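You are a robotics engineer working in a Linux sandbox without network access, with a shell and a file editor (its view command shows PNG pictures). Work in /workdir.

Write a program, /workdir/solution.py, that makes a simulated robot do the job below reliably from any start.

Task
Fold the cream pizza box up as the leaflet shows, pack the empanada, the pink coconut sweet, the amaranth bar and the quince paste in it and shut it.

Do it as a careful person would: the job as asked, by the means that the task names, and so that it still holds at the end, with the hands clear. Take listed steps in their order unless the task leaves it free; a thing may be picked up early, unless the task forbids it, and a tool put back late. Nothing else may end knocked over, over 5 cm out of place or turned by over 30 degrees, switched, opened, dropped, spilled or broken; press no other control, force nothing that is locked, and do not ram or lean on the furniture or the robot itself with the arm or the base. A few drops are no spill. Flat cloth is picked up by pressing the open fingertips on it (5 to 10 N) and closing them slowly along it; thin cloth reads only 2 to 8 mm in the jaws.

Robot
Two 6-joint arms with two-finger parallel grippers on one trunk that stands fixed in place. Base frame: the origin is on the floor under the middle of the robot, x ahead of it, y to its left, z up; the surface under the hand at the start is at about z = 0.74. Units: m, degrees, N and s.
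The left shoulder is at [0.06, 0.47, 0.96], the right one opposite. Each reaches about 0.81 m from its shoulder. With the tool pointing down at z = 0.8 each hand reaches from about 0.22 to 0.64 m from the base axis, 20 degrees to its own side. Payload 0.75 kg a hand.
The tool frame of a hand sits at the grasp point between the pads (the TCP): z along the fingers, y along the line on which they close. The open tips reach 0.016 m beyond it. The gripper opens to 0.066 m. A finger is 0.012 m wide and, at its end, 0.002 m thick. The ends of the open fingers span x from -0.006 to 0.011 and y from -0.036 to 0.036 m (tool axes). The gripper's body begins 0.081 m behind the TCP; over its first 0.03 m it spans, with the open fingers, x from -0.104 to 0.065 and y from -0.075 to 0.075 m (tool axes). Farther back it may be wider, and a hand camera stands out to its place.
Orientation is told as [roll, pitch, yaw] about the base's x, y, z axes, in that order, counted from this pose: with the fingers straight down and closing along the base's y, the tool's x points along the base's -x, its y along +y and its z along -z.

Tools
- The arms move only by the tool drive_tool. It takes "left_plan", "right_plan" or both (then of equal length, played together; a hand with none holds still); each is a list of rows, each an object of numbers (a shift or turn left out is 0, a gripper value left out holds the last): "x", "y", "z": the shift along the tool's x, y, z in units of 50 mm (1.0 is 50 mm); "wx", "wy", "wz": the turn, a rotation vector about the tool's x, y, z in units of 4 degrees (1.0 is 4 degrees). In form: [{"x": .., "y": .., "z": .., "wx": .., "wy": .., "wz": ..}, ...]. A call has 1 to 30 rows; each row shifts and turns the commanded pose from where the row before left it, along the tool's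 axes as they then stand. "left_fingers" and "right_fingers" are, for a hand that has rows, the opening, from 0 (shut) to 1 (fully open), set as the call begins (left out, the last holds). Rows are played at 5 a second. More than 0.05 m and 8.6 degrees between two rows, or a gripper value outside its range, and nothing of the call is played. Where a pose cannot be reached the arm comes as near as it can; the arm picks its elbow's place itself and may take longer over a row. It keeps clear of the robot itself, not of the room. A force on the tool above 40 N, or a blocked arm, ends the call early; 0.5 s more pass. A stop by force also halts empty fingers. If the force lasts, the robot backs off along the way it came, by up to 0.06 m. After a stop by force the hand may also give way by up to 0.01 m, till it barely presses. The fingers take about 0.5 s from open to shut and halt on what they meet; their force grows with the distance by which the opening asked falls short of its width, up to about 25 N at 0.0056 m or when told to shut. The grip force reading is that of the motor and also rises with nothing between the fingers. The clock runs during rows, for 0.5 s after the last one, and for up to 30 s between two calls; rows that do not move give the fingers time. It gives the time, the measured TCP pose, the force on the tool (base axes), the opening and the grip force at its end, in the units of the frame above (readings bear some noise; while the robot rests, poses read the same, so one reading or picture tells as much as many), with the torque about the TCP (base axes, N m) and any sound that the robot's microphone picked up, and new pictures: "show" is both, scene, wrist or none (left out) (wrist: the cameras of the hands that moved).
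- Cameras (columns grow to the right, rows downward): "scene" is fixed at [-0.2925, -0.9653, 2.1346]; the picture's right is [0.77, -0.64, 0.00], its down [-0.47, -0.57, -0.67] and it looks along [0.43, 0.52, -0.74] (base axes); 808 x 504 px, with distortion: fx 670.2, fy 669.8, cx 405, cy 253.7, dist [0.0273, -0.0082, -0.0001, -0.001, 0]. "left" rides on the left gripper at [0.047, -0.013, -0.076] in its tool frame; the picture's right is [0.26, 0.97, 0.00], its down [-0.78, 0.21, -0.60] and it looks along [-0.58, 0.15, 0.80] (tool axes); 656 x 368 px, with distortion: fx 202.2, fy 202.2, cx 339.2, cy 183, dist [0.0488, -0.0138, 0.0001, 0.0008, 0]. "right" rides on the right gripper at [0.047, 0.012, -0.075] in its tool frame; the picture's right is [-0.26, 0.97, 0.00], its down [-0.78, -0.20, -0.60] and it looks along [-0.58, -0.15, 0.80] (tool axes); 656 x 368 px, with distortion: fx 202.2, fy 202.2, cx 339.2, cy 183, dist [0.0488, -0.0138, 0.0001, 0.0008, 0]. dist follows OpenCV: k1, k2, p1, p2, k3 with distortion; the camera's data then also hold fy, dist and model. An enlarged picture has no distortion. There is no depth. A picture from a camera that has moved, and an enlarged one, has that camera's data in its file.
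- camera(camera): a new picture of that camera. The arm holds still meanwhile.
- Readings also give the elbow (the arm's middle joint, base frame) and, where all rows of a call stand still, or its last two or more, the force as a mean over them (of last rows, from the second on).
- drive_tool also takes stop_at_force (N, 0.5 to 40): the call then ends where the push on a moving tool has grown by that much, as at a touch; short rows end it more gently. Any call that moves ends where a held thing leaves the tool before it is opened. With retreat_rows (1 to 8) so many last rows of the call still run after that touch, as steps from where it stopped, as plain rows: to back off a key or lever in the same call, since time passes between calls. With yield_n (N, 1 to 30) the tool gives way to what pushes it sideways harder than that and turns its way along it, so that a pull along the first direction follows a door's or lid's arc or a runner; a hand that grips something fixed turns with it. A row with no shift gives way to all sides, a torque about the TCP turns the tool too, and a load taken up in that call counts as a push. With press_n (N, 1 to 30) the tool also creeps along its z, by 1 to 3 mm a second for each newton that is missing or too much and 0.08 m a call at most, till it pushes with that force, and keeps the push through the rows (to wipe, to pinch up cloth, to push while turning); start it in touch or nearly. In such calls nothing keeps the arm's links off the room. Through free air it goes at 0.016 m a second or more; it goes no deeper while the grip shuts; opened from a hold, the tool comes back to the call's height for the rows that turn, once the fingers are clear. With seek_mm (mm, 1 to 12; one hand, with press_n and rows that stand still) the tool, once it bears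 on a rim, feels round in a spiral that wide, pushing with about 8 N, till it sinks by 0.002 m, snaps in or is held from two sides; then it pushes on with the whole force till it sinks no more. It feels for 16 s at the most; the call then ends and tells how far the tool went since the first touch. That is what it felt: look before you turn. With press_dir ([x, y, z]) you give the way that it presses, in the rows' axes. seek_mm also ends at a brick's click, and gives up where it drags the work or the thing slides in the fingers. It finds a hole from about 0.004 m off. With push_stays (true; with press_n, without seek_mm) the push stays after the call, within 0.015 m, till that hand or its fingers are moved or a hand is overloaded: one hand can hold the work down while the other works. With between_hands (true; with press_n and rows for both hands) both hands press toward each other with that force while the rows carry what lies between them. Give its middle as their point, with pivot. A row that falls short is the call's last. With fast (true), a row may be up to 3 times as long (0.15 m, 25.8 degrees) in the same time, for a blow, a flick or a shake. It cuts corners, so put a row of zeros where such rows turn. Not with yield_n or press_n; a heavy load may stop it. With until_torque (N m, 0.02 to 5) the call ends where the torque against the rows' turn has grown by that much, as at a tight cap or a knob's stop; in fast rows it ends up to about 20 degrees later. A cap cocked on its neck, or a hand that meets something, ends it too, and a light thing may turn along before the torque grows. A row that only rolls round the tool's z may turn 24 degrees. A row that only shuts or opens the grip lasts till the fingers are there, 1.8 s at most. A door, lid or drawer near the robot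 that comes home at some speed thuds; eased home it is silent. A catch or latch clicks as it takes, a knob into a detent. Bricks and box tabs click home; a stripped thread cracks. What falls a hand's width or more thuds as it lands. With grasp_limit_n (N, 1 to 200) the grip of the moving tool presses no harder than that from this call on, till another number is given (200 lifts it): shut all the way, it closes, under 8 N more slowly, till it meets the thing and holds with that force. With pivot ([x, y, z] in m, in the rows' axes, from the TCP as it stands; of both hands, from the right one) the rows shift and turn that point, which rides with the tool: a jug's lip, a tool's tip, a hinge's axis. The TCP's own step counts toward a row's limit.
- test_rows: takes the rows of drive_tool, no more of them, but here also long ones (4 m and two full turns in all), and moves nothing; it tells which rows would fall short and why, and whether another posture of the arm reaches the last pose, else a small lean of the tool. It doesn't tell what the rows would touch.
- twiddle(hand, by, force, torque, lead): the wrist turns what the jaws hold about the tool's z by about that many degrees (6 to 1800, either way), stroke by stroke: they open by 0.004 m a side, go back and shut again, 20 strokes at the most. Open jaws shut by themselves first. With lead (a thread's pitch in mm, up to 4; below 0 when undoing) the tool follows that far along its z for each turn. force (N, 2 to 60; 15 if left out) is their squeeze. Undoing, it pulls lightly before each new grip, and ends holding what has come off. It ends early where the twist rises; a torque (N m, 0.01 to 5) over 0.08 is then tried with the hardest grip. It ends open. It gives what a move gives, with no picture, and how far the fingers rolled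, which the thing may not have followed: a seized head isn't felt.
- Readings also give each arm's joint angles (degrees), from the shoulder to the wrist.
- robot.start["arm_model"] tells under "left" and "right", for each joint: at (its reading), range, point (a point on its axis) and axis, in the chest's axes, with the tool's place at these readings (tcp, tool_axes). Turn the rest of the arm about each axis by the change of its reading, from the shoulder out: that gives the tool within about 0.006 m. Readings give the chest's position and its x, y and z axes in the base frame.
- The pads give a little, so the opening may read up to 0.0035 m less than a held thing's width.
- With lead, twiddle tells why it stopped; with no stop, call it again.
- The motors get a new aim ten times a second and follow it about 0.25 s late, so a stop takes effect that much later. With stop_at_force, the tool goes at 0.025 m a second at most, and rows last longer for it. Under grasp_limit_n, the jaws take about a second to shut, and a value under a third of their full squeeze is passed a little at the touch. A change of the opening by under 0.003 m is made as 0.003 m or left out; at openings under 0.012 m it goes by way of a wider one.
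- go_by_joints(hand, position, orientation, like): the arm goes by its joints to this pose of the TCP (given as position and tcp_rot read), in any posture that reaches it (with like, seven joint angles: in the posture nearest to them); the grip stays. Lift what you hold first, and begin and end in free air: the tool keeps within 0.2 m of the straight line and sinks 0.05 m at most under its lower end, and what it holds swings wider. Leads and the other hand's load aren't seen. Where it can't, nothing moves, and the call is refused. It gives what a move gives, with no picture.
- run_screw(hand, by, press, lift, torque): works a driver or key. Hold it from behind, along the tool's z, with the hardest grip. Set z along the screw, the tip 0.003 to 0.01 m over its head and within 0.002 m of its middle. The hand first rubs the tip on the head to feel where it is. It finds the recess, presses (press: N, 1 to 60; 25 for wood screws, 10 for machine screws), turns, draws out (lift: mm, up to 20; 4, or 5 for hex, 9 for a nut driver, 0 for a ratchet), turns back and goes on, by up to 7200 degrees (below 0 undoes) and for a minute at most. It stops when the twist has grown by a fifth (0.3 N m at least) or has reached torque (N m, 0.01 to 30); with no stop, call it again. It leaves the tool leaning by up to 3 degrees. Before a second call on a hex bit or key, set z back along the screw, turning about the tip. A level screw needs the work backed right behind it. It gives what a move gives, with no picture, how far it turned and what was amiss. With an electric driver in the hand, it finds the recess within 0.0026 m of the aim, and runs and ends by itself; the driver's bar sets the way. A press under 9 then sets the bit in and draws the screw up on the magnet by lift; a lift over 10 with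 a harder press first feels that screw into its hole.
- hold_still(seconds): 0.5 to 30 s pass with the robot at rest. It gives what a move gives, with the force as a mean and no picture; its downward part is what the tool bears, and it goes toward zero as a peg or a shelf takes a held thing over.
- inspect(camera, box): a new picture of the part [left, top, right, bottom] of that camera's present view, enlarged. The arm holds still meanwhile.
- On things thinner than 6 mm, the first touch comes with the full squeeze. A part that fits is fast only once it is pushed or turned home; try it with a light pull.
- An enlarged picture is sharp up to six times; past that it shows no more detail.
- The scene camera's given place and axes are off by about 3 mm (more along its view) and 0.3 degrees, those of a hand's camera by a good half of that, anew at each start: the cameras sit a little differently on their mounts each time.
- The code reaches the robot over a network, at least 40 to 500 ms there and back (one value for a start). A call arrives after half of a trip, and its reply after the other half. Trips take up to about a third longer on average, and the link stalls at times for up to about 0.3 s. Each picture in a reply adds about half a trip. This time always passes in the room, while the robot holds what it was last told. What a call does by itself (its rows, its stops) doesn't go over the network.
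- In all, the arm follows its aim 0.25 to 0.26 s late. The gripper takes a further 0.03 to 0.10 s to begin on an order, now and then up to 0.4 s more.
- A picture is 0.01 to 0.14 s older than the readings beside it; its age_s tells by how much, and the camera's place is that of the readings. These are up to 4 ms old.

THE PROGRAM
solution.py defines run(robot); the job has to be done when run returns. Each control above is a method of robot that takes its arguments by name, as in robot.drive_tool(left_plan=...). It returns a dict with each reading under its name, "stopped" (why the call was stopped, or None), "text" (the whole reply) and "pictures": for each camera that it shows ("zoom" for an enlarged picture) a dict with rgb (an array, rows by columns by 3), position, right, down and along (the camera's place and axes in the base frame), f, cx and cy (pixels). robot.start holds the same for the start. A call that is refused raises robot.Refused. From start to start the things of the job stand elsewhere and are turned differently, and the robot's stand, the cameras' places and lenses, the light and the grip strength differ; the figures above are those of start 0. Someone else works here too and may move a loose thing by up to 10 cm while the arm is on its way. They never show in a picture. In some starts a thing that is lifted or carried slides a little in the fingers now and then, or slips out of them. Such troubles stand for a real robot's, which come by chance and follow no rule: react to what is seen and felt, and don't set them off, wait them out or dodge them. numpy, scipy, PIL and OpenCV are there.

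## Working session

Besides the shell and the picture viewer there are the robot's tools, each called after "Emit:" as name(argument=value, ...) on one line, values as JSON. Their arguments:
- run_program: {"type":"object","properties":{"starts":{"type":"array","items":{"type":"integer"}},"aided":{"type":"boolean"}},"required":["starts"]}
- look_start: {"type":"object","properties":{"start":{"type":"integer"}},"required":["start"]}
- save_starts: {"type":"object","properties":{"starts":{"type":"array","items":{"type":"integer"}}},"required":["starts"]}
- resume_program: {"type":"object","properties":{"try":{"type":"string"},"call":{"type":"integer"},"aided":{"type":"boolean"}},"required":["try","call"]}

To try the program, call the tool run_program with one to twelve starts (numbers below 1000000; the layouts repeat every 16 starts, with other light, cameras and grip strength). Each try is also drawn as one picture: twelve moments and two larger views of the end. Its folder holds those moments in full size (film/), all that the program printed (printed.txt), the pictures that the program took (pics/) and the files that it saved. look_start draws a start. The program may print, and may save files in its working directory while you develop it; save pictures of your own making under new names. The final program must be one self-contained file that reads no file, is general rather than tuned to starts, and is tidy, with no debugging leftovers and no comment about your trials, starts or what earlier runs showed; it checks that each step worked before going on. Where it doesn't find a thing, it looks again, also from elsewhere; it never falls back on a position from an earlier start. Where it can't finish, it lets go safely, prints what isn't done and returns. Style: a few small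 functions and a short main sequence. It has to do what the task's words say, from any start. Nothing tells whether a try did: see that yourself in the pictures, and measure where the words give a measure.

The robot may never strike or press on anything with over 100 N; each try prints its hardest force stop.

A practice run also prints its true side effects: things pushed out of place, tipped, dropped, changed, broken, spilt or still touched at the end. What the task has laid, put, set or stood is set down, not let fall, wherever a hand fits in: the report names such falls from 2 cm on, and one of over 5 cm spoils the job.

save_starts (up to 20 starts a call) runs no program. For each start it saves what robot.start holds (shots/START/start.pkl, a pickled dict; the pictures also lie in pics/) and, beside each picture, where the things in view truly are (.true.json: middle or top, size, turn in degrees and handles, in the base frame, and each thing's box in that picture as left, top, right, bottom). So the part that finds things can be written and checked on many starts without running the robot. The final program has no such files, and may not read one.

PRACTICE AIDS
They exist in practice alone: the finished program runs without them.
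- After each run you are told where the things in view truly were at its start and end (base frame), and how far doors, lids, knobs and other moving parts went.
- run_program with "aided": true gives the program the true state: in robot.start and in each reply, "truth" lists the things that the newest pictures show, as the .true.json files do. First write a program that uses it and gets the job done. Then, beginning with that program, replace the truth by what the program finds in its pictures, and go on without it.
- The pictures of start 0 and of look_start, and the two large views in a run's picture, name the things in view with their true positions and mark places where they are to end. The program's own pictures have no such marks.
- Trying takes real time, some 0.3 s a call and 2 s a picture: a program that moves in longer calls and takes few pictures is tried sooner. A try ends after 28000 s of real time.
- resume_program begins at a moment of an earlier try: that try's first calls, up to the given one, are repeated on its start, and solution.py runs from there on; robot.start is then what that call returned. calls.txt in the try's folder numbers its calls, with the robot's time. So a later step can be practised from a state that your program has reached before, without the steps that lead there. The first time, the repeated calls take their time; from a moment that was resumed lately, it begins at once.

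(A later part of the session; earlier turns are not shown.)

Emit:
run_program(starts=[0,3,6,7,11,12,14,15], aided=true)

```text
start 0: the program ran to its end; ended at 895 s after 536 calls; force stops 2, the hardest at 40 N; side effects: sweet box is still touched; sweet box front is still touched; sweet box inner is still touched; picture: runs/063_start0/film.png
truly, at the start (base frame, m): cream pizza box middle [0.457, 0.025, 0.741], turned -22.0 degrees; empanada middle [0.49, -0.38, 0.759], turned -95.0 degrees; cream pizza box inside top [0.458, 0.026, 0.743], turned -22.0 degrees; pink coconut sweet middle [0.404, -0.38, 0.759], turned 175.0 degrees; amaranth bar middle [0.413, -0.277, 0.758], turned -99.0 degrees; quince paste middle [0.497, -0.278, 0.758], turned -91.0 degrees; cream pizza box left front ear middle [0.317, -0.039, 0.741], turned to -0.0 degrees (shut 90.0, open 0.0); cream pizza box left side middle [0.359, 0.065, 0.741], turned to 0.0 degrees (shut 90.0, open 0.0); cream pizza box front wall middle [0.415, -0.078, 0.741], turned to -0.0 degrees (shut 90.0, open 0.0); cream pizza box wall top middle [0.404, -0.104, 0.741], turned to -0.0 degrees (shut 90.0, open 0.0); cream pizza box inner wall middle [0.394, -0.129, 0.741], turned to 0.0 degrees (shut 90.0, open 0.0); cream pizza box left back ear middle [0.402, 0.167, 0.741], turned to 0.0 degrees (shut 90.0, open 0.0); sweets board middle [0.45, -0.329, 0.744], turned 175.0 degrees; cream pizza box right front ear middle [0.513, -0.12, 0.741], turned to -0.0 degrees (shut 90.0, open 0.0); cream pizza box back wall middle [0.5, 0.128, 0.741], turned to -0.0 degrees (shut 90.0, open 0.0); cream pizza box right side middle [0.556, -0.016, 0.741], turned to 0.0 degrees (shut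 90.0, open 0.0)
truly, at the end (base frame, m): cream pizza box middle [0.401, 0.023, 0.741], turned 2.0 degrees; empanada middle [0.49, -0.38, 0.759], turned -95.0 degrees; cream pizza box inside top [0.401, 0.025, 0.743], turned 2.0 degrees; pink coconut sweet middle [0.404, -0.38, 0.759], turned 175.0 degrees; amaranth bar middle [0.413, -0.277, 0.758], turned -99.0 degrees; quince paste middle [0.497, -0.278, 0.758], turned -91.0 degrees; cream pizza box wall top middle [0.404, -0.06, 0.793], turned to 53.0 degrees (shut 90.0, open 0.0); cream pizza box inner wall middle [0.404, -0.056, 0.77], turned to 122.8 degrees (shut 90.0, open 0.0); cream pizza box front wall middle [0.404, -0.063, 0.766], turned to 90.6 degrees (shut 90.0, open 0.0); cream pizza box back wall middle [0.398, 0.134, 0.741], turned to 0.0 degrees (shut 90.0, open 0.0); cream pizza box left back ear middle [0.34, 0.118, 0.767], turned to 60.6 degrees (shut 90.0, open 0.0); cream pizza box right back ear middle [0.458, 0.121, 0.767], turned to 59.9 degrees (shut 90.0, open 0.0); cream pizza box right side middle [0.484, 0.025, 0.766], turned to 87.4 degrees (shut 90.0, open 0.0); cream pizza box left side middle [0.319, 0.021, 0.766], turned to 87.4 degrees (shut 90.0, open 0.0); cream pizza box left front ear middle [0.35, -0.062, 0.767], turned to 90.0 degrees (shut 90.0, open 0.0); cream pizza box lid middle [0.395, 0.24, 0.742], turned to -0.0 degrees (shut 90.0, open 0.0)
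truly, parts that move: cream pizza box left front ear turns from 90 (shut) to 0 (open) degrees: -0 at the start, -18.6 to 137.5 on the way, 90 at the end; cream pizza box left side turns from 90 (shut) to 0 (open) degrees: 0 at the start, 0 to 138.1 on the way, 87.4 at the end; cream pizza box front wall turns from 90 (shut) to 0 (open) degrees: -0 at the start, -0.1 to 90.6 on the way, 90.6 at the end; cream pizza box wall top turns from 90 (shut) to 0 (open) degrees: -0 at the start, -0 to 53 on the way, 53 at the end; cream pizza box inner wall turns from 90 (shut) to 0 (open) degrees: 0 at the start, -0.1 to 147.8 on the way, 122.8 at the end; cream pizza box left back ear turns from 90 (shut) to 0 (open) degrees: 0 at the start, -7.3 to 131.8 on the way, 60.6 at the end; cream pizza box right front ear turns from 90 (shut) to 0 (open) degrees: -0 at the start, -13.3 to 134.6 on the way, 81.8 at the end; cream pizza box back wall turns from 90 (shut) to 0 (open) degrees: -0 at the start, -0 to 1.5 on the way, 0 at the end
fold_front: the inner wall does not come down
fold_front: the right hand met something

start 3: the program ran to its end; ended at 1003 s after 571 calls; force stops 3, the hardest at 40 N; side effects: sweet box is still touched; sweet box front is still touched; sweet box inner is still touched; picture: runs/063_start3/film.png
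truly, at the start (base frame, m): cream pizza box middle [0.431, 0.072, 0.741], turned 29.0 degrees; empanada middle [0.427, -0.345, 0.759], turned -157.0 degrees; cream pizza box inside top [0.43, 0.074, 0.743], turned 29.0 degrees; pink coconut sweet middle [0.387, -0.268, 0.759], turned 113.0 degrees; amaranth bar middle [0.482, -0.228, 0.758], turned -161.0 degrees; quince paste middle [0.521, -0.303, 0.758], turned -153.0 degrees; cream pizza box left side middle [0.338, 0.021, 0.741], turned to 0.0 degrees (shut 90.0, open 0.0); cream pizza box left back ear middle [0.285, 0.118, 0.741], turned to 0.0 degrees (shut 90.0, open 0.0); cream pizza box back wall middle [0.377, 0.17, 0.741], turned to -0.0 degrees (shut 90.0, open 0.0); cream pizza box left front ear middle [0.393, -0.078, 0.741], turned to -0.0 degrees (shut 90.0, open 0.0); cream pizza box front wall middle [0.485, -0.025, 0.741], turned to -0.0 degrees (shut 90.0, open 0.0); cream pizza box wall top middle [0.498, -0.05, 0.741], turned to -0.0 degrees (shut 90.0, open 0.0); cream pizza box right side middle [0.524, 0.124, 0.741], turned to 0.0 degrees (shut 90.0, open 0.0); cream pizza box left lid wing middle [0.24, 0.219, 0.741], turned to 0.0 degrees (shut 90.0, open 0.0); cream pizza box right back ear middle [0.47, 0.22, 0.741], turned to 0.0 degrees (shut 90.0, open 0.0); sweets board middle [0.454, -0.285, 0.744], turned 113.0 degrees
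truly, at the end (base frame, m): cream pizza box middle [0.382, 0.017, 0.741], turned 4.0 degrees; empanada middle [0.427, -0.345, 0.759], turned -157.0 degrees; cream pizza box inside top [0.382, 0.018, 0.743], turned 4.0 degrees; pink coconut sweet middle [0.387, -0.268, 0.759], turned 113.0 degrees; amaranth bar middle [0.482, -0.228, 0.758], turned -161.0 degrees; quince paste middle [0.521, -0.303, 0.758], turned -153.0 degrees; cream pizza box wall top middle [0.387, -0.066, 0.792], turned to 59.0 degrees (shut 90.0, open 0.0); cream pizza box inner wall middle [0.387, -0.063, 0.77], turned to 120.4 degrees (shut 90.0, open 0.0); cream pizza box front wall middle [0.387, -0.069, 0.766], turned to 90.5 degrees (shut 90.0, open 0.0); cream pizza box back wall middle [0.375, 0.128, 0.741], turned to 0.0 degrees (shut 90.0, open 0.0); cream pizza box right back ear middle [0.433, 0.116, 0.767], turned to 62.7 degrees (shut 90.0, open 0.0); cream pizza box left back ear middle [0.318, 0.109, 0.767], turned to 61.2 degrees (shut 90.0, open 0.0); cream pizza box right side middle [0.464, 0.022, 0.766], turned to 88.7 degrees (shut 90.0, open 0.0); cream pizza box left side middle [0.3, 0.012, 0.766], turned to 88.7 degrees (shut 90.0, open 0.0); cream pizza box left front ear middle [0.334, -0.07, 0.767], turned to 90.0 degrees (shut 90.0, open 0.0); cream pizza box lid middle [0.368, 0.234, 0.742], turned to -0.0 degrees (shut 90.0, open 0.0)
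truly, parts that move: cream pizza box left side turns from 90 (shut) to 0 (open) degrees: 0 at the start, 0 to 139 on the way, 88.7 at the end; cream pizza box left back ear turns from 90 (shut) to 0 (open) degrees: 0 at the start, -9.3 to 130.2 on the way, 61.2 at the end; cream pizza box back wall turns from 90 (shut) to 0 (open) degrees: -0 at the start, -0 to 0.1 on the way, 0 at the end; cream pizza box left front ear turns from 90 (shut) to 0 (open) degrees: -0 at the start, -23.5 to 137.6 on the way, 90 at the end; cream pizza box front wall turns from 90 (shut) to 0 (open) degrees: -0 at the start, -0.1 to 90.6 on the way, 90.5 at the end; cream pizza box wall top turns from 90 (shut) to 0 (open) degrees: -0 at the start, -0 to 59 on the way, 59 at the end; cream pizza box right side turns from 90 (shut) to 0 (open) degrees: 0 at the start, 0 to 138.2 on the way, 88.7 at the end; cream pizza box left lid wing turns from 90 (shut) to 0 (open) degrees: 0 at the start, 0 to 0.1 on the way, 0.1 at the end
fold_front: the right hand met something
fold_front: the right hand met something

start 6: the program ran to its end; ended at 1124 s after 541 calls; force stops 2, the hardest at 40 N; side effects: sweet box is still touched; sweet box front is still touched; sweet box inner is still touched; picture: runs/063_start6/film.png
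truly, at the start (base frame, m): cream pizza box middle [0.402, 0.051, 0.741], turned 5.0 degrees; empanada middle [0.54, -0.337, 0.759], turned -75.0 degrees; cream pizza box inside top [0.402, 0.053, 0.743], turned 5.0 degrees; pink coconut sweet middle [0.458, -0.366, 0.759], turned -165.0 degrees; amaranth bar middle [0.431, -0.267, 0.758], turned -79.0 degrees; quince paste middle [0.51, -0.238, 0.758], turned -71.0 degrees; cream pizza box left side middle [0.296, 0.042, 0.741], turned to 0.0 degrees (shut 90.0, open 0.0); cream pizza box left front ear middle [0.306, -0.07, 0.741], turned to -0.0 degrees (shut 90.0, open 0.0); cream pizza box front wall middle [0.412, -0.06, 0.741], turned to -0.0 degrees (shut 90.0, open 0.0); cream pizza box wall top middle [0.414, -0.088, 0.741], turned to -0.0 degrees (shut 90.0, open 0.0); cream pizza box inner wall middle [0.417, -0.115, 0.741], turned to 0.0 degrees (shut 90.0, open 0.0); sweets board middle [0.484, -0.302, 0.744], turned -165.0 degrees; cream pizza box left back ear middle [0.287, 0.152, 0.741], turned to 0.0 degrees (shut 90.0, open 0.0); cream pizza box back wall middle [0.392, 0.162, 0.741], turned to -0.0 degrees (shut 90.0, open 0.0); cream pizza box right side middle [0.508, 0.06, 0.741], turned to 0.0 degrees (shut 90.0, open 0.0); cream pizza box right front ear middle [0.517, -0.052, 0.741], turned to -0.0 degrees (shut 90.0, open 0.0)
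truly, at the end (base frame, m): cream pizza box middle [0.377, 0.016, 0.741], turned 2.0 degrees; empanada middle [0.54, -0.337, 0.759], turned -75.0 degrees; cream pizza box inside top [0.377, 0.018, 0.743], turned 2.0 degrees; pink coconut sweet middle [0.458, -0.366, 0.759], turned -165.0 degrees; amaranth bar middle [0.431, -0.267, 0.758], turned -79.0 degrees; quince paste middle [0.51, -0.238, 0.758], turned -71.0 degrees; cream pizza box wall top middle [0.38, -0.067, 0.792], turned to 58.6 degrees (shut 90.0, open 0.0); cream pizza box inner wall middle [0.38, -0.064, 0.77], turned to 120.8 degrees (shut 90.0, open 0.0); cream pizza box front wall middle [0.381, -0.07, 0.766], turned to 90.6 degrees (shut 90.0, open 0.0); cream pizza box back wall middle [0.372, 0.128, 0.741], turned to 0.0 degrees (shut 90.0, open 0.0); cream pizza box right back ear middle [0.43, 0.114, 0.766], turned to 64.8 degrees (shut 90.0, open 0.0); cream pizza box left back ear middle [0.316, 0.109, 0.766], turned to 63.5 degrees (shut 90.0, open 0.0); cream pizza box right side middle [0.459, 0.02, 0.766], turned to 89.5 degrees (shut 90.0, open 0.0); cream pizza box left side middle [0.295, 0.013, 0.766], turned to 89.5 degrees (shut 90.0, open 0.0); cream pizza box left front ear middle [0.328, -0.069, 0.766], turned to 90.0 degrees (shut 90.0, open 0.0); cream pizza box lid middle [0.368, 0.234, 0.742], turned to -0.0 degrees (shut 90.0, open 0.0)
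truly, parts that move: cream pizza box left side turns from 90 (shut) to 0 (open) degrees: 0 at the start, 0 to 142.1 on the way, 89.5 at the end; cream pizza box left front ear turns from 90 (shut) to 0 (open) degrees: -0 at the start, -21.8 to 137.1 on the way, 90 at the end; cream pizza box front wall turns from 90 (shut) to 0 (open) degrees: -0 at the start, -0.1 to 90.6 on the way, 90.6 at the end; cream pizza box wall top turns from 90 (shut) to 0 (open) degrees: -0 at the start, -0 to 58.6 on the way, 58.6 at the end; cream pizza box inner wall turns from 90 (shut) to 0 (open) degrees: 0 at the start, 0 to 146.9 on the way, 120.8 at the end; cream pizza box left back ear turns from 90 (shut) to 0 (open) degrees: 0 at the start, -16.8 to 135.2 on the way, 63.5 at the end; cream pizza box back wall turns from 90 (shut) to 0 (open) degrees: -0 at the start, -0 to 0.2 on the way, 0 at the end; cream pizza box right side turns from 90 (shut) to 0 (open) degrees: 0 at the start, 0 to 137.4 on the way, 89.5 at the end
fold_front: the inner wall does not come down
fold_front: the right hand met something

start 7: the program ran to its end; ended at 900 s after 518 calls; force stops 2, the hardest at 40 N; side effects: sweet box is still touched; sweet box front is still touched; sweet box inner is still touched; picture: runs/063_start7/film.png
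truly, at the start (base frame, m): cream pizza box middle [0.465, 0.104, 0.741], turned 1.0 degrees; empanada middle [0.337, -0.304, 0.759], turned -177.0 degrees; cream pizza box inside top [0.465, 0.106, 0.743], turned 1.0 degrees; pink coconut sweet middle [0.326, -0.218, 0.759], turned 93.0 degrees; amaranth bar middle [0.429, -0.213, 0.758], turned 179.0 degrees; quince paste middle [0.44, -0.296, 0.758], turned -173.0 degrees; cream pizza box left front ear middle [0.362, -0.011, 0.741], turned to -0.0 degrees (shut 90.0, open 0.0); cream pizza box left side middle [0.359, 0.102, 0.741], turned to 0.0 degrees (shut 90.0, open 0.0); cream pizza box front wall middle [0.468, -0.007, 0.741], turned to -0.0 degrees (shut 90.0, open 0.0); cream pizza box wall top middle [0.469, -0.035, 0.741], turned to -0.0 degrees (shut 90.0, open 0.0); cream pizza box inner wall middle [0.469, -0.062, 0.741], turned to 0.0 degrees (shut 90.0, open 0.0); cream pizza box left back ear middle [0.356, 0.212, 0.741], turned to 0.0 degrees (shut 90.0, open 0.0); cream pizza box right front ear middle [0.574, -0.005, 0.741], turned to -0.0 degrees (shut 90.0, open 0.0); cream pizza box back wall middle [0.462, 0.216, 0.741], turned to -0.0 degrees (shut 90.0, open 0.0); cream pizza box right side middle [0.571, 0.107, 0.741], turned to 0.0 degrees (shut 90.0, open 0.0); sweets board middle [0.383, -0.257, 0.744], turned 93.0 degrees
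truly, at the end (base frame, m): cream pizza box middle [0.389, 0.022, 0.741], turned 4.0 degrees; empanada middle [0.337, -0.304, 0.759], turned -177.0 degrees; cream pizza box inside top [0.389, 0.024, 0.743], turned 4.0 degrees; pink coconut sweet middle [0.326, -0.218, 0.759], turned 93.0 degrees; amaranth bar middle [0.429, -0.213, 0.758], turned 179.0 degrees; quince paste middle [0.44, -0.296, 0.758], turned -173.0 degrees; cream pizza box wall top middle [0.395, -0.061, 0.793], turned to 45.2 degrees (shut 90.0, open 0.0); cream pizza box inner wall middle [0.395, -0.055, 0.771], turned to 126.3 degrees (shut 90.0, open 0.0); cream pizza box front wall middle [0.395, -0.064, 0.766], turned to 90.6 degrees (shut 90.0, open 0.0); cream pizza box back wall middle [0.381, 0.133, 0.741], turned to 0.0 degrees (shut 90.0, open 0.0); cream pizza box left back ear middle [0.326, 0.113, 0.766], turned to 64.8 degrees (shut 90.0, open 0.0); cream pizza box right back ear middle [0.439, 0.122, 0.766], turned to 62.7 degrees (shut 90.0, open 0.0); cream pizza box right side middle [0.47, 0.028, 0.766], turned to 89.6 degrees (shut 90.0, open 0.0); cream pizza box left side middle [0.308, 0.016, 0.766], turned to 89.6 degrees (shut 90.0, open 0.0); cream pizza box left front ear middle [0.343, -0.065, 0.766], turned to 90.0 degrees (shut 90.0, open 0.0); cream pizza box lid middle [0.373, 0.239, 0.742], turned to -0.0 degrees (shut 90.0, open 0.0)
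truly, parts that move: cream pizza box left front ear turns from 90 (shut) to 0 (open) degrees: -0 at the start, -23.8 to 135.4 on the way, 90 at the end; cream pizza box left side turns from 90 (shut) to 0 (open) degrees: 0 at the start, 0 to 141.5 on the way, 89.6 at the end; cream pizza box front wall turns from 90 (shut) to 0 (open) degrees: -0 at the start, -0.1 to 90.6 on the way, 90.6 at the end; cream pizza box wall top turns from 90 (shut) to 0 (open) degrees: -0 at the start, -0 to 46 on the way, 45.2 at the end; cream pizza box inner wall turns from 90 (shut) to 0 (open) degrees: 0 at the start, 0 to 151.6 on the way, 126.3 at the end; cream pizza box left back ear turns from 90 (shut) to 0 (open) degrees: 0 at the start, -14.6 to 135.3 on the way, 64.8 at the end; cream pizza box right front ear turns from 90 (shut) to 0 (open) degrees: -0 at the start, -26.7 to 138.5 on the way, 82.3 at the end; cream pizza box back wall turns from 90 (shut) to 0 (open) degrees: -0 at the start, -0 to 0.5 on the way, 0 at the end
fold_front: the inner wall does not come down
fold_front: the right hand met something

start 11: the program ran to its end; ended at 1093 s after 627 calls; force stops 2, the hardest at 40 N; side effects: sweet box is still touched; sweet box front is still touched; sweet box inner is still touched; picture: runs/063_start11/film.png
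truly, at the start (base frame, m): cream pizza box middle [0.382, 0.055, 0.741], turned 52.0 degrees; empanada middle [0.377, -0.336, 0.759], turned 178.0 degrees; cream pizza box inside top [0.381, 0.056, 0.743], turned 52.0 degrees; pink coconut sweet middle [0.374, -0.249, 0.759], turned 88.0 degrees; amaranth bar middle [0.477, -0.253, 0.758], turned 174.0 degrees; quince paste middle [0.48, -0.337, 0.758], turned -178.0 degrees; sweets board middle [0.427, -0.293, 0.744], turned 88.0 degrees; cream pizza box left side middle [0.316, -0.028, 0.741], turned to 0.0 degrees (shut 90.0, open 0.0); cream pizza box left back ear middle [0.23, 0.041, 0.741], turned to 0.0 degrees (shut 90.0, open 0.0); cream pizza box back wall middle [0.295, 0.124, 0.741], turned to -0.0 degrees (shut 90.0, open 0.0); cream pizza box left front ear middle [0.405, -0.098, 0.741], turned to -0.0 degrees (shut 90.0, open 0.0); cream pizza box front wall middle [0.469, -0.014, 0.741], turned to -0.0 degrees (shut 90.0, open 0.0); cream pizza box left lid wing middle [0.15, 0.117, 0.741], turned to 0.0 degrees (shut 90.0, open 0.0); cream pizza box wall top middle [0.491, -0.031, 0.741], turned to -0.0 degrees (shut 90.0, open 0.0); cream pizza box lid middle [0.212, 0.19, 0.741], turned to -0.0 degrees (shut 90.0, open 0.0); cream pizza box right side middle [0.448, 0.138, 0.741], turned to -0.0 degrees (shut 90.0, open 0.0)
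truly, at the end (base frame, m): cream pizza box middle [0.382, 0.013, 0.741], turned 4.0 degrees; empanada middle [0.377, -0.336, 0.759], turned 178.0 degrees; cream pizza box inside top [0.382, 0.015, 0.743], turned 4.0 degrees; pink coconut sweet middle [0.374, -0.249, 0.759], turned 88.0 degrees; amaranth bar middle [0.477, -0.253, 0.758], turned 174.0 degrees; quince paste middle [0.48, -0.337, 0.758], turned -178.0 degrees; cream pizza box wall top middle [0.387, -0.07, 0.792], turned to 57.4 degrees (shut 90.0, open 0.0); cream pizza box inner wall middle [0.387, -0.067, 0.77], turned to 121.7 degrees (shut 90.0, open 0.0); cream pizza box front wall middle [0.388, -0.073, 0.766], turned to 90.6 degrees (shut 90.0, open 0.0); cream pizza box back wall middle [0.374, 0.124, 0.742], turned to 0.1 degrees (shut 90.0, open 0.0); cream pizza box right back ear middle [0.432, 0.113, 0.766], turned to 63.4 degrees (shut 90.0, open 0.0); cream pizza box left back ear middle [0.317, 0.105, 0.766], turned to 62.0 degrees (shut 90.0, open 0.0); cream pizza box right side middle [0.463, 0.019, 0.766], turned to 89.0 degrees (shut 90.0, open 0.0); cream pizza box left side middle [0.3, 0.008, 0.766], turned to 89.0 degrees (shut 90.0, open 0.0); cream pizza box lid middle [0.367, 0.23, 0.742], turned to -0.1 degrees (shut 90.0, open 0.0); cream pizza box right lid wing middle [0.462, 0.24, 0.742], turned to 0.0 degrees (shut 90.0, open 0.0)
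truly, parts that move: cream pizza box left side turns from 90 (shut) to 0 (open) degrees: 0 at the start, 0 to 139.9 on the way, 89 at the end; cream pizza box left back ear turns from 90 (shut) to 0 (open) degrees: 0 at the start, -11.2 to 132.5 on the way, 62 at the end; cream pizza box back wall turns from 90 (shut) to 0 (open) degrees: -0 at the start, -0 to 0.8 on the way, 0.1 at the end; cream pizza box left front ear turns from 90 (shut) to 0 (open) degrees: -0 at the start, -27.7 to 138.7 on the way, 83.2 at the end; cream pizza box front wall turns from 90 (shut) to 0 (open) degrees: -0 at the start, -0.1 to 90.6 on the way, 90.6 at the end; cream pizza box left lid wing turns from 90 (shut) to 0 (open) degrees: 0 at the start, 0 to 0.1 on the way, 0 at the end; cream pizza box wall top turns from 90 (shut) to 0 (open) degrees: -0 at the start, -0 to 57.4 on the way, 57.4 at the end; cream pizza box lid turns from 90 (shut) to 0 (open) degrees: -0 at the start, -0.1 to -0 on the way, -0.1 at the end
fold_front: the inner wall does not come down
fold_front: the right hand met something

start 12: the program ran to its end; ended at 895 s after 533 calls; force stops 3, the hardest at 40 N; side effects: sweet box is still touched; sweet box front is still touched; sweet box inner is still touched; picture: runs/063_start12/film.png
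truly, at the start (base frame, m): cream pizza box middle [0.461, 0.041, 0.741], turned -8.0 degrees; empanada middle [0.463, -0.394, 0.759], turned -104.0 degrees; cream pizza box inside top [0.461, 0.043, 0.743], turned -8.0 degrees; pink coconut sweet middle [0.377, -0.381, 0.759], turned 166.0 degrees; amaranth bar middle [0.401, -0.281, 0.758], turned -108.0 degrees; quince paste middle [0.484, -0.294, 0.758], turned -100.0 degrees; sweets board middle [0.431, -0.337, 0.744], turned 166.0 degrees; cream pizza box left side middle [0.355, 0.055, 0.741], turned to 0.0 degrees (shut 90.0, open 0.0); cream pizza box left front ear middle [0.341, -0.056, 0.741], turned to -0.0 degrees (shut 90.0, open 0.0); cream pizza box left back ear middle [0.37, 0.165, 0.741], turned to 0.0 degrees (shut 90.0, open 0.0); cream pizza box front wall middle [0.446, -0.069, 0.741], turned to -0.0 degrees (shut 90.0, open 0.0); cream pizza box wall top middle [0.442, -0.097, 0.741], turned to -0.0 degrees (shut 90.0, open 0.0); cream pizza box back wall middle [0.475, 0.151, 0.741], turned to -0.0 degrees (shut 90.0, open 0.0); cream pizza box inner wall middle [0.438, -0.124, 0.741], turned to 0.0 degrees (shut 90.0, open 0.0); cream pizza box right side middle [0.566, 0.027, 0.741], turned to 0.0 degrees (shut 90.0, open 0.0); cream pizza box right front ear middle [0.551, -0.084, 0.741], turned to -0.0 degrees (shut 90.0, open 0.0)
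truly, at the end (base frame, m): cream pizza box middle [0.383, 0.011, 0.741], turned 2.0 degrees; empanada middle [0.463, -0.394, 0.759], turned -104.0 degrees; cream pizza box inside top [0.383, 0.013, 0.743], turned 2.0 degrees; pink coconut sweet middle [0.377, -0.381, 0.759], turned 166.0 degrees; amaranth bar middle [0.401, -0.281, 0.758], turned -108.0 degrees; quince paste middle [0.484, -0.294, 0.758], turned -100.0 degrees; cream pizza box wall top middle [0.386, -0.072, 0.792], turned to 59.1 degrees (shut 90.0, open 0.0); cream pizza box inner wall middle [0.386, -0.069, 0.77], turned to 120.3 degrees (shut 90.0, open 0.0); cream pizza box front wall middle [0.386, -0.075, 0.766], turned to 90.5 degrees (shut 90.0, open 0.0); cream pizza box back wall middle [0.38, 0.122, 0.741], turned to 0.0 degrees (shut 90.0, open 0.0); cream pizza box left back ear middle [0.323, 0.105, 0.767], turned to 63.0 degrees (shut 90.0, open 0.0); cream pizza box right back ear middle [0.438, 0.109, 0.767], turned to 62.5 degrees (shut 90.0, open 0.0); cream pizza box right side middle [0.465, 0.013, 0.766], turned to 88.7 degrees (shut 90.0, open 0.0); cream pizza box left side middle [0.301, 0.009, 0.766], turned to 88.7 degrees (shut 90.0, open 0.0); cream pizza box left front ear middle [0.333, -0.074, 0.767], turned to 90.0 degrees (shut 90.0, open 0.0); cream pizza box lid middle [0.377, 0.228, 0.742], turned to -0.0 degrees (shut 90.0, open 0.0)
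truly, parts that move: cream pizza box left side turns from 90 (shut) to 0 (open) degrees: 0 at the start, 0 to 139.6 on the way, 88.7 at the end; cream pizza box left front ear turns from 90 (shut) to 0 (open) degrees: -0 at the start, -25.3 to 135.2 on the way, 90 at the end; cream pizza box left back ear turns from 90 (shut) to 0 (open) degrees: 0 at the start, -10.5 to 132.2 on the way, 63 at the end; cream pizza box front wall turns from 90 (shut) to 0 (open) degrees: -0 at the start, -0.1 to 90.6 on the way, 90.5 at the end; cream pizza box wall top turns from 90 (shut) to 0 (open) degrees: -0 at the start, -0 to 59.1 on the way, 59.1 at the end; cream pizza box back wall turns from 90 (shut) to 0 (open) degrees: -0 at the start, -0 to 0.1 on the way, 0 at the end; cream pizza box inner wall turns from 90 (shut) to 0 (open) degrees: 0 at the start, -0.1 to 147.7 on the way, 120.3 at the end; cream pizza box right side turns from 90 (shut) to 0 (open) degrees: 0 at the start, 0 to 143 on the way, 88.7 at the end
fold_front: the right hand met something
fold_front: the right hand met something

start 14: the program ran to its end; ended at 1008 s after 519 calls; force stops 3, the hardest at 40 N; side effects: sweet box is still touched; sweet box front is still touched; sweet box inner is still touched; picture: runs/063_start14/film.png
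truly, at the start (base frame, m): cream pizza box middle [0.423, 0.105, 0.741], turned -15.0 degrees; empanada middle [0.554, -0.321, 0.759], turned -60.0 degrees; cream pizza box inside top [0.423, 0.107, 0.743], turned -15.0 degrees; pink coconut sweet middle [0.482, -0.37, 0.759], turned -150.0 degrees; amaranth bar middle [0.432, -0.28, 0.758], turned -64.0 degrees; quince paste middle [0.501, -0.233, 0.758], turned -56.0 degrees; cream pizza box left front ear middle [0.291, 0.025, 0.741], turned to -0.0 degrees (shut 90.0, open 0.0); cream pizza box left side middle [0.321, 0.133, 0.741], turned to 0.0 degrees (shut 90.0, open 0.0); cream pizza box front wall middle [0.394, -0.002, 0.741], turned to -0.0 degrees (shut 90.0, open 0.0); cream pizza box wall top middle [0.386, -0.029, 0.741], turned to -0.0 degrees (shut 90.0, open 0.0); sweets board middle [0.492, -0.301, 0.744], turned -150.0 degrees; cream pizza box inner wall middle [0.379, -0.056, 0.741], turned to 0.0 degrees (shut 90.0, open 0.0); cream pizza box left back ear middle [0.35, 0.24, 0.741], turned to 0.0 degrees (shut 90.0, open 0.0); cream pizza box right front ear middle [0.496, -0.031, 0.741], turned to -0.0 degrees (shut 90.0, open 0.0); cream pizza box right side middle [0.525, 0.077, 0.741], turned to 0.0 degrees (shut 90.0, open 0.0); cream pizza box back wall middle [0.452, 0.212, 0.741], turned to -0.0 degrees (shut 90.0, open 0.0)
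truly, at the end (base frame, m): cream pizza box middle [0.389, 0.025, 0.741], turned 6.0 degrees; empanada middle [0.554, -0.321, 0.759], turned -60.0 degrees; cream pizza box inside top [0.388, 0.027, 0.743], turned 6.0 degrees; pink coconut sweet middle [0.482, -0.37, 0.759], turned -150.0 degrees; amaranth bar middle [0.432, -0.28, 0.758], turned -64.0 degrees; quince paste middle [0.501, -0.233, 0.758], turned -56.0 degrees; cream pizza box wall top middle [0.397, -0.058, 0.793], turned to 38.5 degrees (shut 90.0, open 0.0); cream pizza box inner wall middle [0.396, -0.051, 0.772], turned to 128.9 degrees (shut 90.0, open 0.0); cream pizza box front wall middle [0.397, -0.061, 0.766], turned to 90.6 degrees (shut 90.0, open 0.0); cream pizza box back wall middle [0.377, 0.136, 0.741], turned to 0.0 degrees (shut 90.0, open 0.0); cream pizza box right back ear middle [0.435, 0.125, 0.766], turned to 65.1 degrees (shut 90.0, open 0.0); cream pizza box left back ear middle [0.322, 0.115, 0.766], turned to 62.9 degrees (shut 90.0, open 0.0); cream pizza box right side middle [0.47, 0.033, 0.766], turned to 89.9 degrees (shut 90.0, open 0.0); cream pizza box left side middle [0.307, 0.017, 0.766], turned to 89.8 degrees (shut 90.0, open 0.0); cream pizza box left front ear middle [0.345, -0.063, 0.766], turned to 90.0 degrees (shut 90.0, open 0.0); cream pizza box lid middle [0.367, 0.241, 0.742], turned to -0.0 degrees (shut 90.0, open 0.0)
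truly, parts that move: cream pizza box left front ear turns from 90 (shut) to 0 (open) degrees: -0 at the start, -30.7 to 139.3 on the way, 90 at the end; cream pizza box left side turns from 90 (shut) to 0 (open) degrees: 0 at the start, 0 to 140 on the way, 89.8 at the end; cream pizza box front wall turns from 90 (shut) to 0 (open) degrees: -0 at the start, -0.1 to 90.6 on the way, 90.6 at the end; cream pizza box wall top turns from 90 (shut) to 0 (open) degrees: -0 at the start, -0 to 39.4 on the way, 38.5 at the end; cream pizza box inner wall turns from 90 (shut) to 0 (open) degrees: 0 at the start, 0 to 149.9 on the way, 128.9 at the end; cream pizza box left back ear turns from 90 (shut) to 0 (open) degrees: 0 at the start, -11.4 to 131.1 on the way, 62.9 at the end; cream pizza box right front ear turns from 90 (shut) to 0 (open) degrees: -0 at the start, -20.6 to 137.7 on the way, 83.5 at the end; cream pizza box right side turns from 90 (shut) to 0 (open) degrees: 0 at the start, 0 to 142.6 on the way, 89.9 at the end
fold_front: the right hand met something
fold_front: the right hand met something

start 15: the program ran to its end; ended at 1616 s after 919 calls; force stops 1, the hardest at 40 N; side effects: none; picture: runs/063_start15/film.png
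truly, at the start (base frame, m): cream pizza box middle [0.432, 0.029, 0.741], turned 24.0 degrees; empanada middle [0.419, -0.283, 0.759], turned 46.0 degrees; cream pizza box inside top [0.431, 0.03, 0.743], turned 24.0 degrees; pink coconut sweet middle [0.486, -0.339, 0.759], turned -44.0 degrees; amaranth bar middle [0.414, -0.413, 0.758], turned 42.0 degrees; quince paste middle [0.349, -0.359, 0.758], turned 50.0 degrees; cream pizza box left side middle [0.335, -0.015, 0.741], turned to 0.0 degrees (shut 90.0, open 0.0); cream pizza box left back ear middle [0.29, 0.086, 0.741], turned to 0.0 degrees (shut 90.0, open 0.0); cream pizza box left front ear middle [0.382, -0.117, 0.741], turned to -0.0 degrees (shut 90.0, open 0.0); cream pizza box back wall middle [0.386, 0.13, 0.741], turned to -0.0 degrees (shut 90.0, open 0.0); cream pizza box front wall middle [0.478, -0.073, 0.741], turned to -0.0 degrees (shut 90.0, open 0.0); cream pizza box wall top middle [0.489, -0.098, 0.741], turned to -0.0 degrees (shut 90.0, open 0.0); sweets board middle [0.418, -0.349, 0.744], turned -44.0 degrees; cream pizza box left lid wing middle [0.253, 0.19, 0.741], turned to 0.0 degrees (shut 90.0, open 0.0); cream pizza box inner wall middle [0.501, -0.123, 0.741], turned to 0.0 degrees (shut 90.0, open 0.0); cream pizza box right side middle [0.528, 0.073, 0.741], turned to -0.0 degrees (shut 90.0, open 0.0)
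truly, at the end (base frame, m): cream pizza box middle [0.397, -0.047, 0.741], turned 2.0 degrees; cream pizza box inside top [0.397, -0.045, 0.743], turned 2.0 degrees; cream pizza box back wall middle [0.394, 0.041, 0.766], turned to 87.6 degrees (shut 90.0, open 0.0); cream pizza box wall top middle [0.401, -0.13, 0.791], turned to 77.8 degrees (shut 90.0, open 0.0); cream pizza box left back ear middle [0.34, 0.035, 0.766], turned to 89.6 degrees (shut 90.0, open 0.0); cream pizza box lid flap middle [0.4, -0.122, 0.769], turned to 86.9 degrees (shut 90.0, open 0.0); cream pizza box lid middle [0.397, -0.04, 0.79], turned to 92.8 degrees (shut 90.0, open 0.0); cream pizza box inner wall middle [0.401, -0.126, 0.768], turned to 101.2 degrees (shut 90.0, open 0.0); cream pizza box front wall middle [0.401, -0.133, 0.766], turned to 89.6 degrees (shut 90.0, open 0.0); cream pizza box right lid wing middle [0.472, -0.04, 0.771], turned to 98.2 degrees (shut 90.0, open 0.0); cream pizza box left lid wing middle [0.324, -0.045, 0.771], turned to 101.3 degrees (shut 90.0, open 0.0); cream pizza box right side middle [0.479, -0.044, 0.766], turned to 89.3 degrees (shut 90.0, open 0.0); cream pizza box left side middle [0.316, -0.05, 0.766], turned to 89.3 degrees (shut 90.0, open 0.0); sweets board middle [0.418, -0.349, 0.744], turned -44.0 degrees; pizza box leaflet middle [0.78, 0.054, 0.873], turned -81.0 degrees
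truly, parts that move: cream pizza box left side turns from 90 (shut) to 0 (open) degrees: 0 at the start, 0 to 140.9 on the way, 89.3 at the end; cream pizza box left back ear turns from 90 (shut) to 0 (open) degrees: 0 at the start, -13.2 to 152 on the way, 89.6 at the end; cream pizza box left front ear turns from 90 (shut) to 0 (open) degrees: -0 at the start, -22 to 135 on the way, 89.6 at the end; cream pizza box back wall turns from 90 (shut) to 0 (open) degrees: -0 at the start, -0.3 to 90.5 on the way, 87.6 at the end; cream pizza box front wall turns from 90 (shut) to 0 (open) degrees: -0 at the start, -0.1 to 90.6 on the way, 89.6 at the end; cream pizza box wall top turns from 90 (shut) to 0 (open) degrees: -0 at the start, -7.9 to 79.9 on the way, 77.8 at the end; cream pizza box left lid wing turns from 90 (shut) to 0 (open) degrees: 0 at the start, 0 to 172 on the way, 101.3 at the end; cream pizza box inner wall turns from 90 (shut) to 0 (open) degrees: 0 at the start, 0 to 148.1 on the way, 101.2 at the end
fold_front: the inner wall does not come down
fold_front: the right hand met something
```

```bash
cd /workdir && for s in 0 3 15; do echo "== $s"; grep -n -E "MISHAP|STOP|MARK|OFF|LOST|REFUSED|TEXT" runs/063_start$s/log.txt | cut -c1-200; done
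```

```text
== 0
4:MARK calibrate_left 145.3 [410. 132.] -1  35:03
6:MARK calibrate_right 193.2 [410. 132.] -1  35:53
10:19 sweep:SL SL105 | OFF [0 0 0] BL-8
14:24 sweep:SR SR99 moved [-8  3  3] | OFF [ 2 -2 -1] FR-8 BR-7
19:29 sweep:SR SR83 FR-1 BR-1 | OFF [0 0 0] FR-11
20:30 turn_ear:left  | OFF [-1  0  0] FR-11
21:31 turn_ear:left SL75 BL75 | OFF [0 0 0] FR-11
22:32 turn_ear:righ  | OFF [0 0 0] FR-11
23:33 turn_ear:righ SR76 BR75 | OFF [0 0 0] FR-11
24:MARK fold_sides 422.0 [395. 129.] 1 SL75 FL-7 BL75 SR76 BR75 41:37
25:39 crimp:IW BL59 BR62 | OFF [1 1 0] BR+6
26:40 crimp:IW IW15 | OFF [0 1 0] BR+6
27:41 crimp:IW  | OFF [1 0 0] BR+6
28:42 crimp:IW IW29 | OFF [0 2 0] BR+6
29:43 turn_ear:left  | OFF [0 1 0] BR+6
30:44 turn_ear:left FL79 | OFF [1 0 0] FL+13 BR+6
31:45 nudge:left  | OFF [ 1 -4  0] IW-6 FL+12 BR+6
32:46 turn_ear:righ SL85 BL56 | OFF [2 0 0] FL+7 BR+6
33:47 turn_ear:righ FR77 | OFF [2 1 0] FL+12 BR+6
34:48 nudge:righ  | OFF [2 0 0] FL+12 BR+6
35:49 hold SL83 BL60 SR83 | OFF [0 0 0] FL+12 BR+8
36:50 curl_front  | OFF [0 0 0] FL+12 BR+8
38:MARK fold_front_ears 631.0 [394.  47.] 1 FW6 WT2 IW82 SL82 FL79 BL60 SR83 FR77 BR60 47:14
39:  STOP roll_front stopped in row 4 (right hand): the held thing left the tool; the comma
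40:MISHAP the inner wall does not come down roll_front:987<fold_front:1343 FW90 WT22 IW127 SL86 FL90 BL60 SR86 FR90 BR60
41:56 find:IW FW51 WT10 IW89 SL82 FL81 SR83 FR82 moved [-1  8  1] | OFF [-4 -1 -1] IW-14
42:57 hold  | OFF [-2 -1  0] IW-13
43:58 roll_front  | OFF [-1 -1  0] IW-10
44:  STOP roll_front stopped in row 3 (right hand): the held thing left the tool; the comma
45:  STOP roll_front stopped in row 3 (right hand): the force on the tool passed its limit 
46:MISHAP the right hand met something play:258<move:249<roll_front:988<fold_front:1343 FW90 WT33 IW125 SL87 FL90 BL61 SR87 FR82 BR60
48:  STOP roll_front stopped in row 5 (right hand): the held thing left the tool; the comma
49:  STOP roll_front stopped in row 4 (right hand): the held thing left the tool; the comma
50:  STOP roll_front stopped in row 3 (right hand): the force on the tool passed its limit 
51:MISHAP the right hand met something play:258<move:249<roll_front:988<fold_front:1343 FW91 WT53 IW123 SL87 FL90 BL61 SR87 FR82 BR60
== 3
6:MARK calibrate_left 174.3 [396. 124.] 0  35:39
8:MARK calibrate_right 225.4 [396. 124.] 0  36:30
11:19 sweep:SL SL117 | OFF [0 0 0] BL-6
12:20 sweep:SL SL133 FL-18 | OFF [0 0 0] BL-6
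15:25 sweep:SR SR98 moved [-5  2  2] | OFF [0 0 0] FR-7 BR-8
19:30 sweep:SR SR82 FR-8 BR-1 | OFF [ 4  1 -1]
22:MARK fold_sides 445.6 [396. 121.] 2 SL79 FL-9 BL75 SR75 FR-8 BR78 42:03
27:43 turn_ear:left SL76 FL79 | OFF [1 0 1] FL+13
28:44 nudge:left  | OFF [ 0 -4  0] FL+10
29:45 turn_ear:righ SL83 | OFF [ 0 -1  0] FL+8 BL+6
30:46 turn_ear:righ FR79 | OFF [0 1 0] FL+12 BL+6
31:47 nudge:righ  | OFF [0 0 0] FL+12 BL+6
32:48 hold SR83 | OFF [0 0 0] FL+14 BL+6
33:49 curl_front  | OFF [0 0 0] FL+14 BL+6
34:50 curl_front FW7 IW81 | OFF [0 0 0] FL+14 BL+6
35:MARK fold_front_ears 654.8 [381.  47.] 1 FW7 IW81 SL83 FL79 BL61 SR83 FR79 BR62 47:41
36:51 bring  | OFF [0 0 0] FL+21
37:52 bring  | OFF [0 0 0] FL+22
38:53 hold  | OFF [-1 -1  0] FL+21
39:54 roll_front  | OFF [0 0 0] FL+21
40:  STOP roll_front stopped in row 4 (right hand): the held thing left the tool; the comma
41:  STOP roll_front stopped in row 5 (right hand): the held thing left the tool; the comma
42:  STOP roll_front stopped in row 5 (right hand): the held thing left the tool; the comma
43:  STOP roll_front stopped in row 3 (right hand): the force on the tool passed its limit 
44:MISHAP the right hand met something play:258<move:249<roll_front:988<fold_front:1343 FW90 WT42 IW125 SL87 FL90 BL61 SR87 FR90 BR62
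45:55 find:IW FW52 WT25 IW88 SL83 FL82 SR83 FR82 moved [1 7 1] | OFF [0 0 0] WT-7 IW+6
46:56 bring  | OFF [1 1 0] WT-7
47:57 bring  | OFF [0 0 0] WT-8
48:58 bring  | OFF [ 1 -1  0] WT-7 IW+6 FR-8
49:59 bring  | OFF [0 0 0] WT-7 IW+6 FR-7
50:60 hold  | OFF [-1  0  0] WT-8 IW+6
51:61 roll_front  | OFF [ 0 -1  0] WT-8 IW+6
52:  STOP roll_front stopped in row 4 (right hand): the held thing left the tool; the comma
53:  STOP roll_front stopped in row 3 (right hand): the force on the tool passed its limit 
54:MISHAP the right hand met something play:258<move:249<roll_front:988<fold_front:1343 FW90 WT59 IW120 SL88 FL90 BL61 SR88 FR82 BR63
55:62 find:IW FW52 WT31 IW85 SL85 FL84 SR85 moved [ 4 10  2] | OFF [-3  0 -1] WT-13 IW+10
56:63 bring  | OFF [-1  1  0] WT-13
57:64 bring  | OFF [-1  0  0] WT-14 IW+9
58:65 bring  | OFF [0 0 0] WT-12 IW+11 FL+7
59:66 bring  | OFF [ 0 -1  0] WT-12 IW+11 FL+7
60:67 hold  | OFF [ 0 -1  0] WT-12 IW+11 FL+6
61:68 roll_front  | OFF [ 0 -1  0] WT-13 IW+11 FL+6
62:  STOP roll_front stopped in row 4 (right hand): the held thing left the tool; the comma
63:  STOP roll_front stopped in row 4 (right hand): the held thing left the tool; the comma
64:  STOP roll_front stopped in row 6 (right hand): the held thing left the tool; the comma
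65:  STOP roll_front stopped in row 3 (right hand): the force on the tool passed its limit 
66:MISHAP the right hand met something play:258<move:249<roll_front:988<fold_front:1343 FW90 WT59 IW120 SL89 FL90 BL61 SR89 FR83 BR63
== 15
4:MARK calibrate_left 155.1 [400. 125.] 3  34:38
6:MARK calibrate_right 206.1 [400. 125.] 3  35:33
9:17 sweep:SL SL114 | OFF [1 0 0] BL-7
13:22 sweep:SR SR99 moved [-5  3  2] | OFF [ 0 -1  0] BR-7
18:27 sweep:SR SR84 FR-12 BR-1 | OFF [4 0 0] FR-10
19:28 turn_ear:left  | OFF [1 0 0] FR-10
20:29 turn_ear:left SL78 BL78 | OFF [0 0 0] FR-10
21:30 turn_ear:righ  | OFF [0 0 0] FR-10
22:31 turn_ear:righ SR75 BR79 | OFF [0 0 0] FR-10
23:MARK fold_sides 422.1 [400. 124.] 4 SL78 FL-9 BL78 SR75 FR-12 BR79 41:01
28:42 turn_ear:left SL75 FL78 | OFF [0 1 1] FL+14
29:43 nudge:left  | OFF [0 1 0] FL+14
30:44 turn_ear:righ SL84 | OFF [0 0 1] FL+10
31:45 turn_ear:righ FR80 | OFF [1 1 1] FL+13 FR+11
32:46 nudge:righ  | OFF [1 2 1] FL+13 FR+11
33:47 hold SR84 | OFF [ 1 -1  0] FL+16
34:48 curl_front  | OFF [ 1 -2  0] FL+16
35:49 curl_front FW7 IW71 | OFF [ 0 -1  0] FL+16
36:MARK fold_front_ears 647.4 [378.  53.] 2 FW7 IW71 SL84 FL78 BL66 SR84 FR80 BR67 46:59
37:50 bring  | OFF [0 0 0] FL+15
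38:51 bring  | OFF [0 0 0] FL+11
39:52 hold  | OFF [-1 -2  0] FL+6
40:MISHAP the inner wall does not come down roll_front:987<fold_front:1343 FW74 IW119 SL92 FL98 BL66 SR90 FR89 BR67
41:54 find:IW FW49 IW89 SL84 FL82 SR84 FR82 moved [-1 11  0] | OFF [ 0 -2  1] WT+8 IW-12
42:55 bring  | OFF [ 1 -1  0] WT+9 IW-11
43:56 bring  | OFF [ 0 -1  0] WT+8 IW-12
44:57 hold  | OFF [0 1 0] WT+7 IW-12
45:58 roll_front  | OFF [0 0 0] WT+9 IW-10
46:  STOP roll_front stopped in row 5 (right hand): the held thing left the tool; the comma
47:  STOP roll_front stopped in row 3 (right hand): the held thing left the tool; the comma
48:  STOP roll_front stopped in row 2 (right hand): the held thing left the tool; the comma
49:  STOP roll_front stopped in row 3 (right hand): the force on the tool passed its limit 
50:MISHAP the right hand met something play:258<move:249<roll_front:988<fold_front:1343 FW90 WT43 IW125 SL88 FL90 BL66 SR88 FR82 BR67
51:59 find:IW FW51 WT25 IW89 SL84 FL83 SR84 moved [-1  9  0] | OFF [-2 -1  0] WT-7 IW+6
52:60 bring  | OFF [ 0 -2  0] WT-6
53:61 bring  | OFF [ 0 -1  0] WT-6
54:62 hold  | OFF [ 0 -2  0] WT-6
55:63 roll_front  | OFF [ 0 -2  0] WT-6
56:  STOP roll_front stopped in row 4 (right hand): the held thing left the tool; the comma
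57:  STOP roll_front stopped in row 5 (right hand): the held thing left the tool; the comma
58:  STOP roll_front stopped in row 4 (right hand): the held thing left the tool; the comma
60:  TEXT 962.7 heard: click, click
61:MARK fold_front 969.5 [384.  26.] 0 FW90 WT78 IW101 SL89 FL90 BL66 SR89 FR83 BR67 55:00
64:MARK fold_back_ears 1026.7 [385.  26.] 0 FW90 WT78 IW101 SL89 FL90 BL89 SR89 FR83 BR90 56:27
68:80 sweep:WL BL98 WL108 moved [-7 -2 -4] | OFF [5 0 1]
71:84 sweep:WR BL93 BR99 WR77 moved [5 5 6] | OFF [2 0 0] BR-7 WR+42
72:85 sweep:WR WR167 | OFF [2 0 0] BR-7
73:86 sweep:WR WR99 | OFF [1 1 0] BR-7
78:MARK fold_lid_panels 1247.8 [397. -37.] 2 FW90 WT78 IW101 LF68 SL89 FL90 BL93 WL102 SR89 FR83 BR99 WR99 01:19
83:MARK open_lid 1340.1 [396. -39.] 3 FW90 WT78 IW101 BW43 LID21 LF68 SL89 FL90 BL89 WL102 SR89 FR90 BR90 WR99 03:32
86:115 put LID8 | OFF [ 1 -4  0]
87:116 put  | OFF [ 1 -3  0]
91:121 put  | OFF [ 0 -4  0]
92:122 put  | OFF [ 2 -5  1]
96:127 put  | OFF [ 1 -5  1]
100:133 put  | OFF [ 0 -3  1]
107:MARK pack 1529.1 [397. -39.] 3 FW90 WT78 IW101 BW43 LID8 LF68 SL89 FL90 BL89 WL102 SR89 FR90 BR90 WR99 06:56
108:142 hold  | OFF [ 1 -4  1]
110:145 shut BW88 LID93 LF87 moved [ 0 -5 -1] | OFF [0 0 0] BL-6
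111:MARK shut 1615.3 [397. -47.] 2 FW90 WT78 IW101 BW88 LID93 LF87 SL89 FL90 BL90 WL101 SR89 FR90 BR90 WR98 08:56
```

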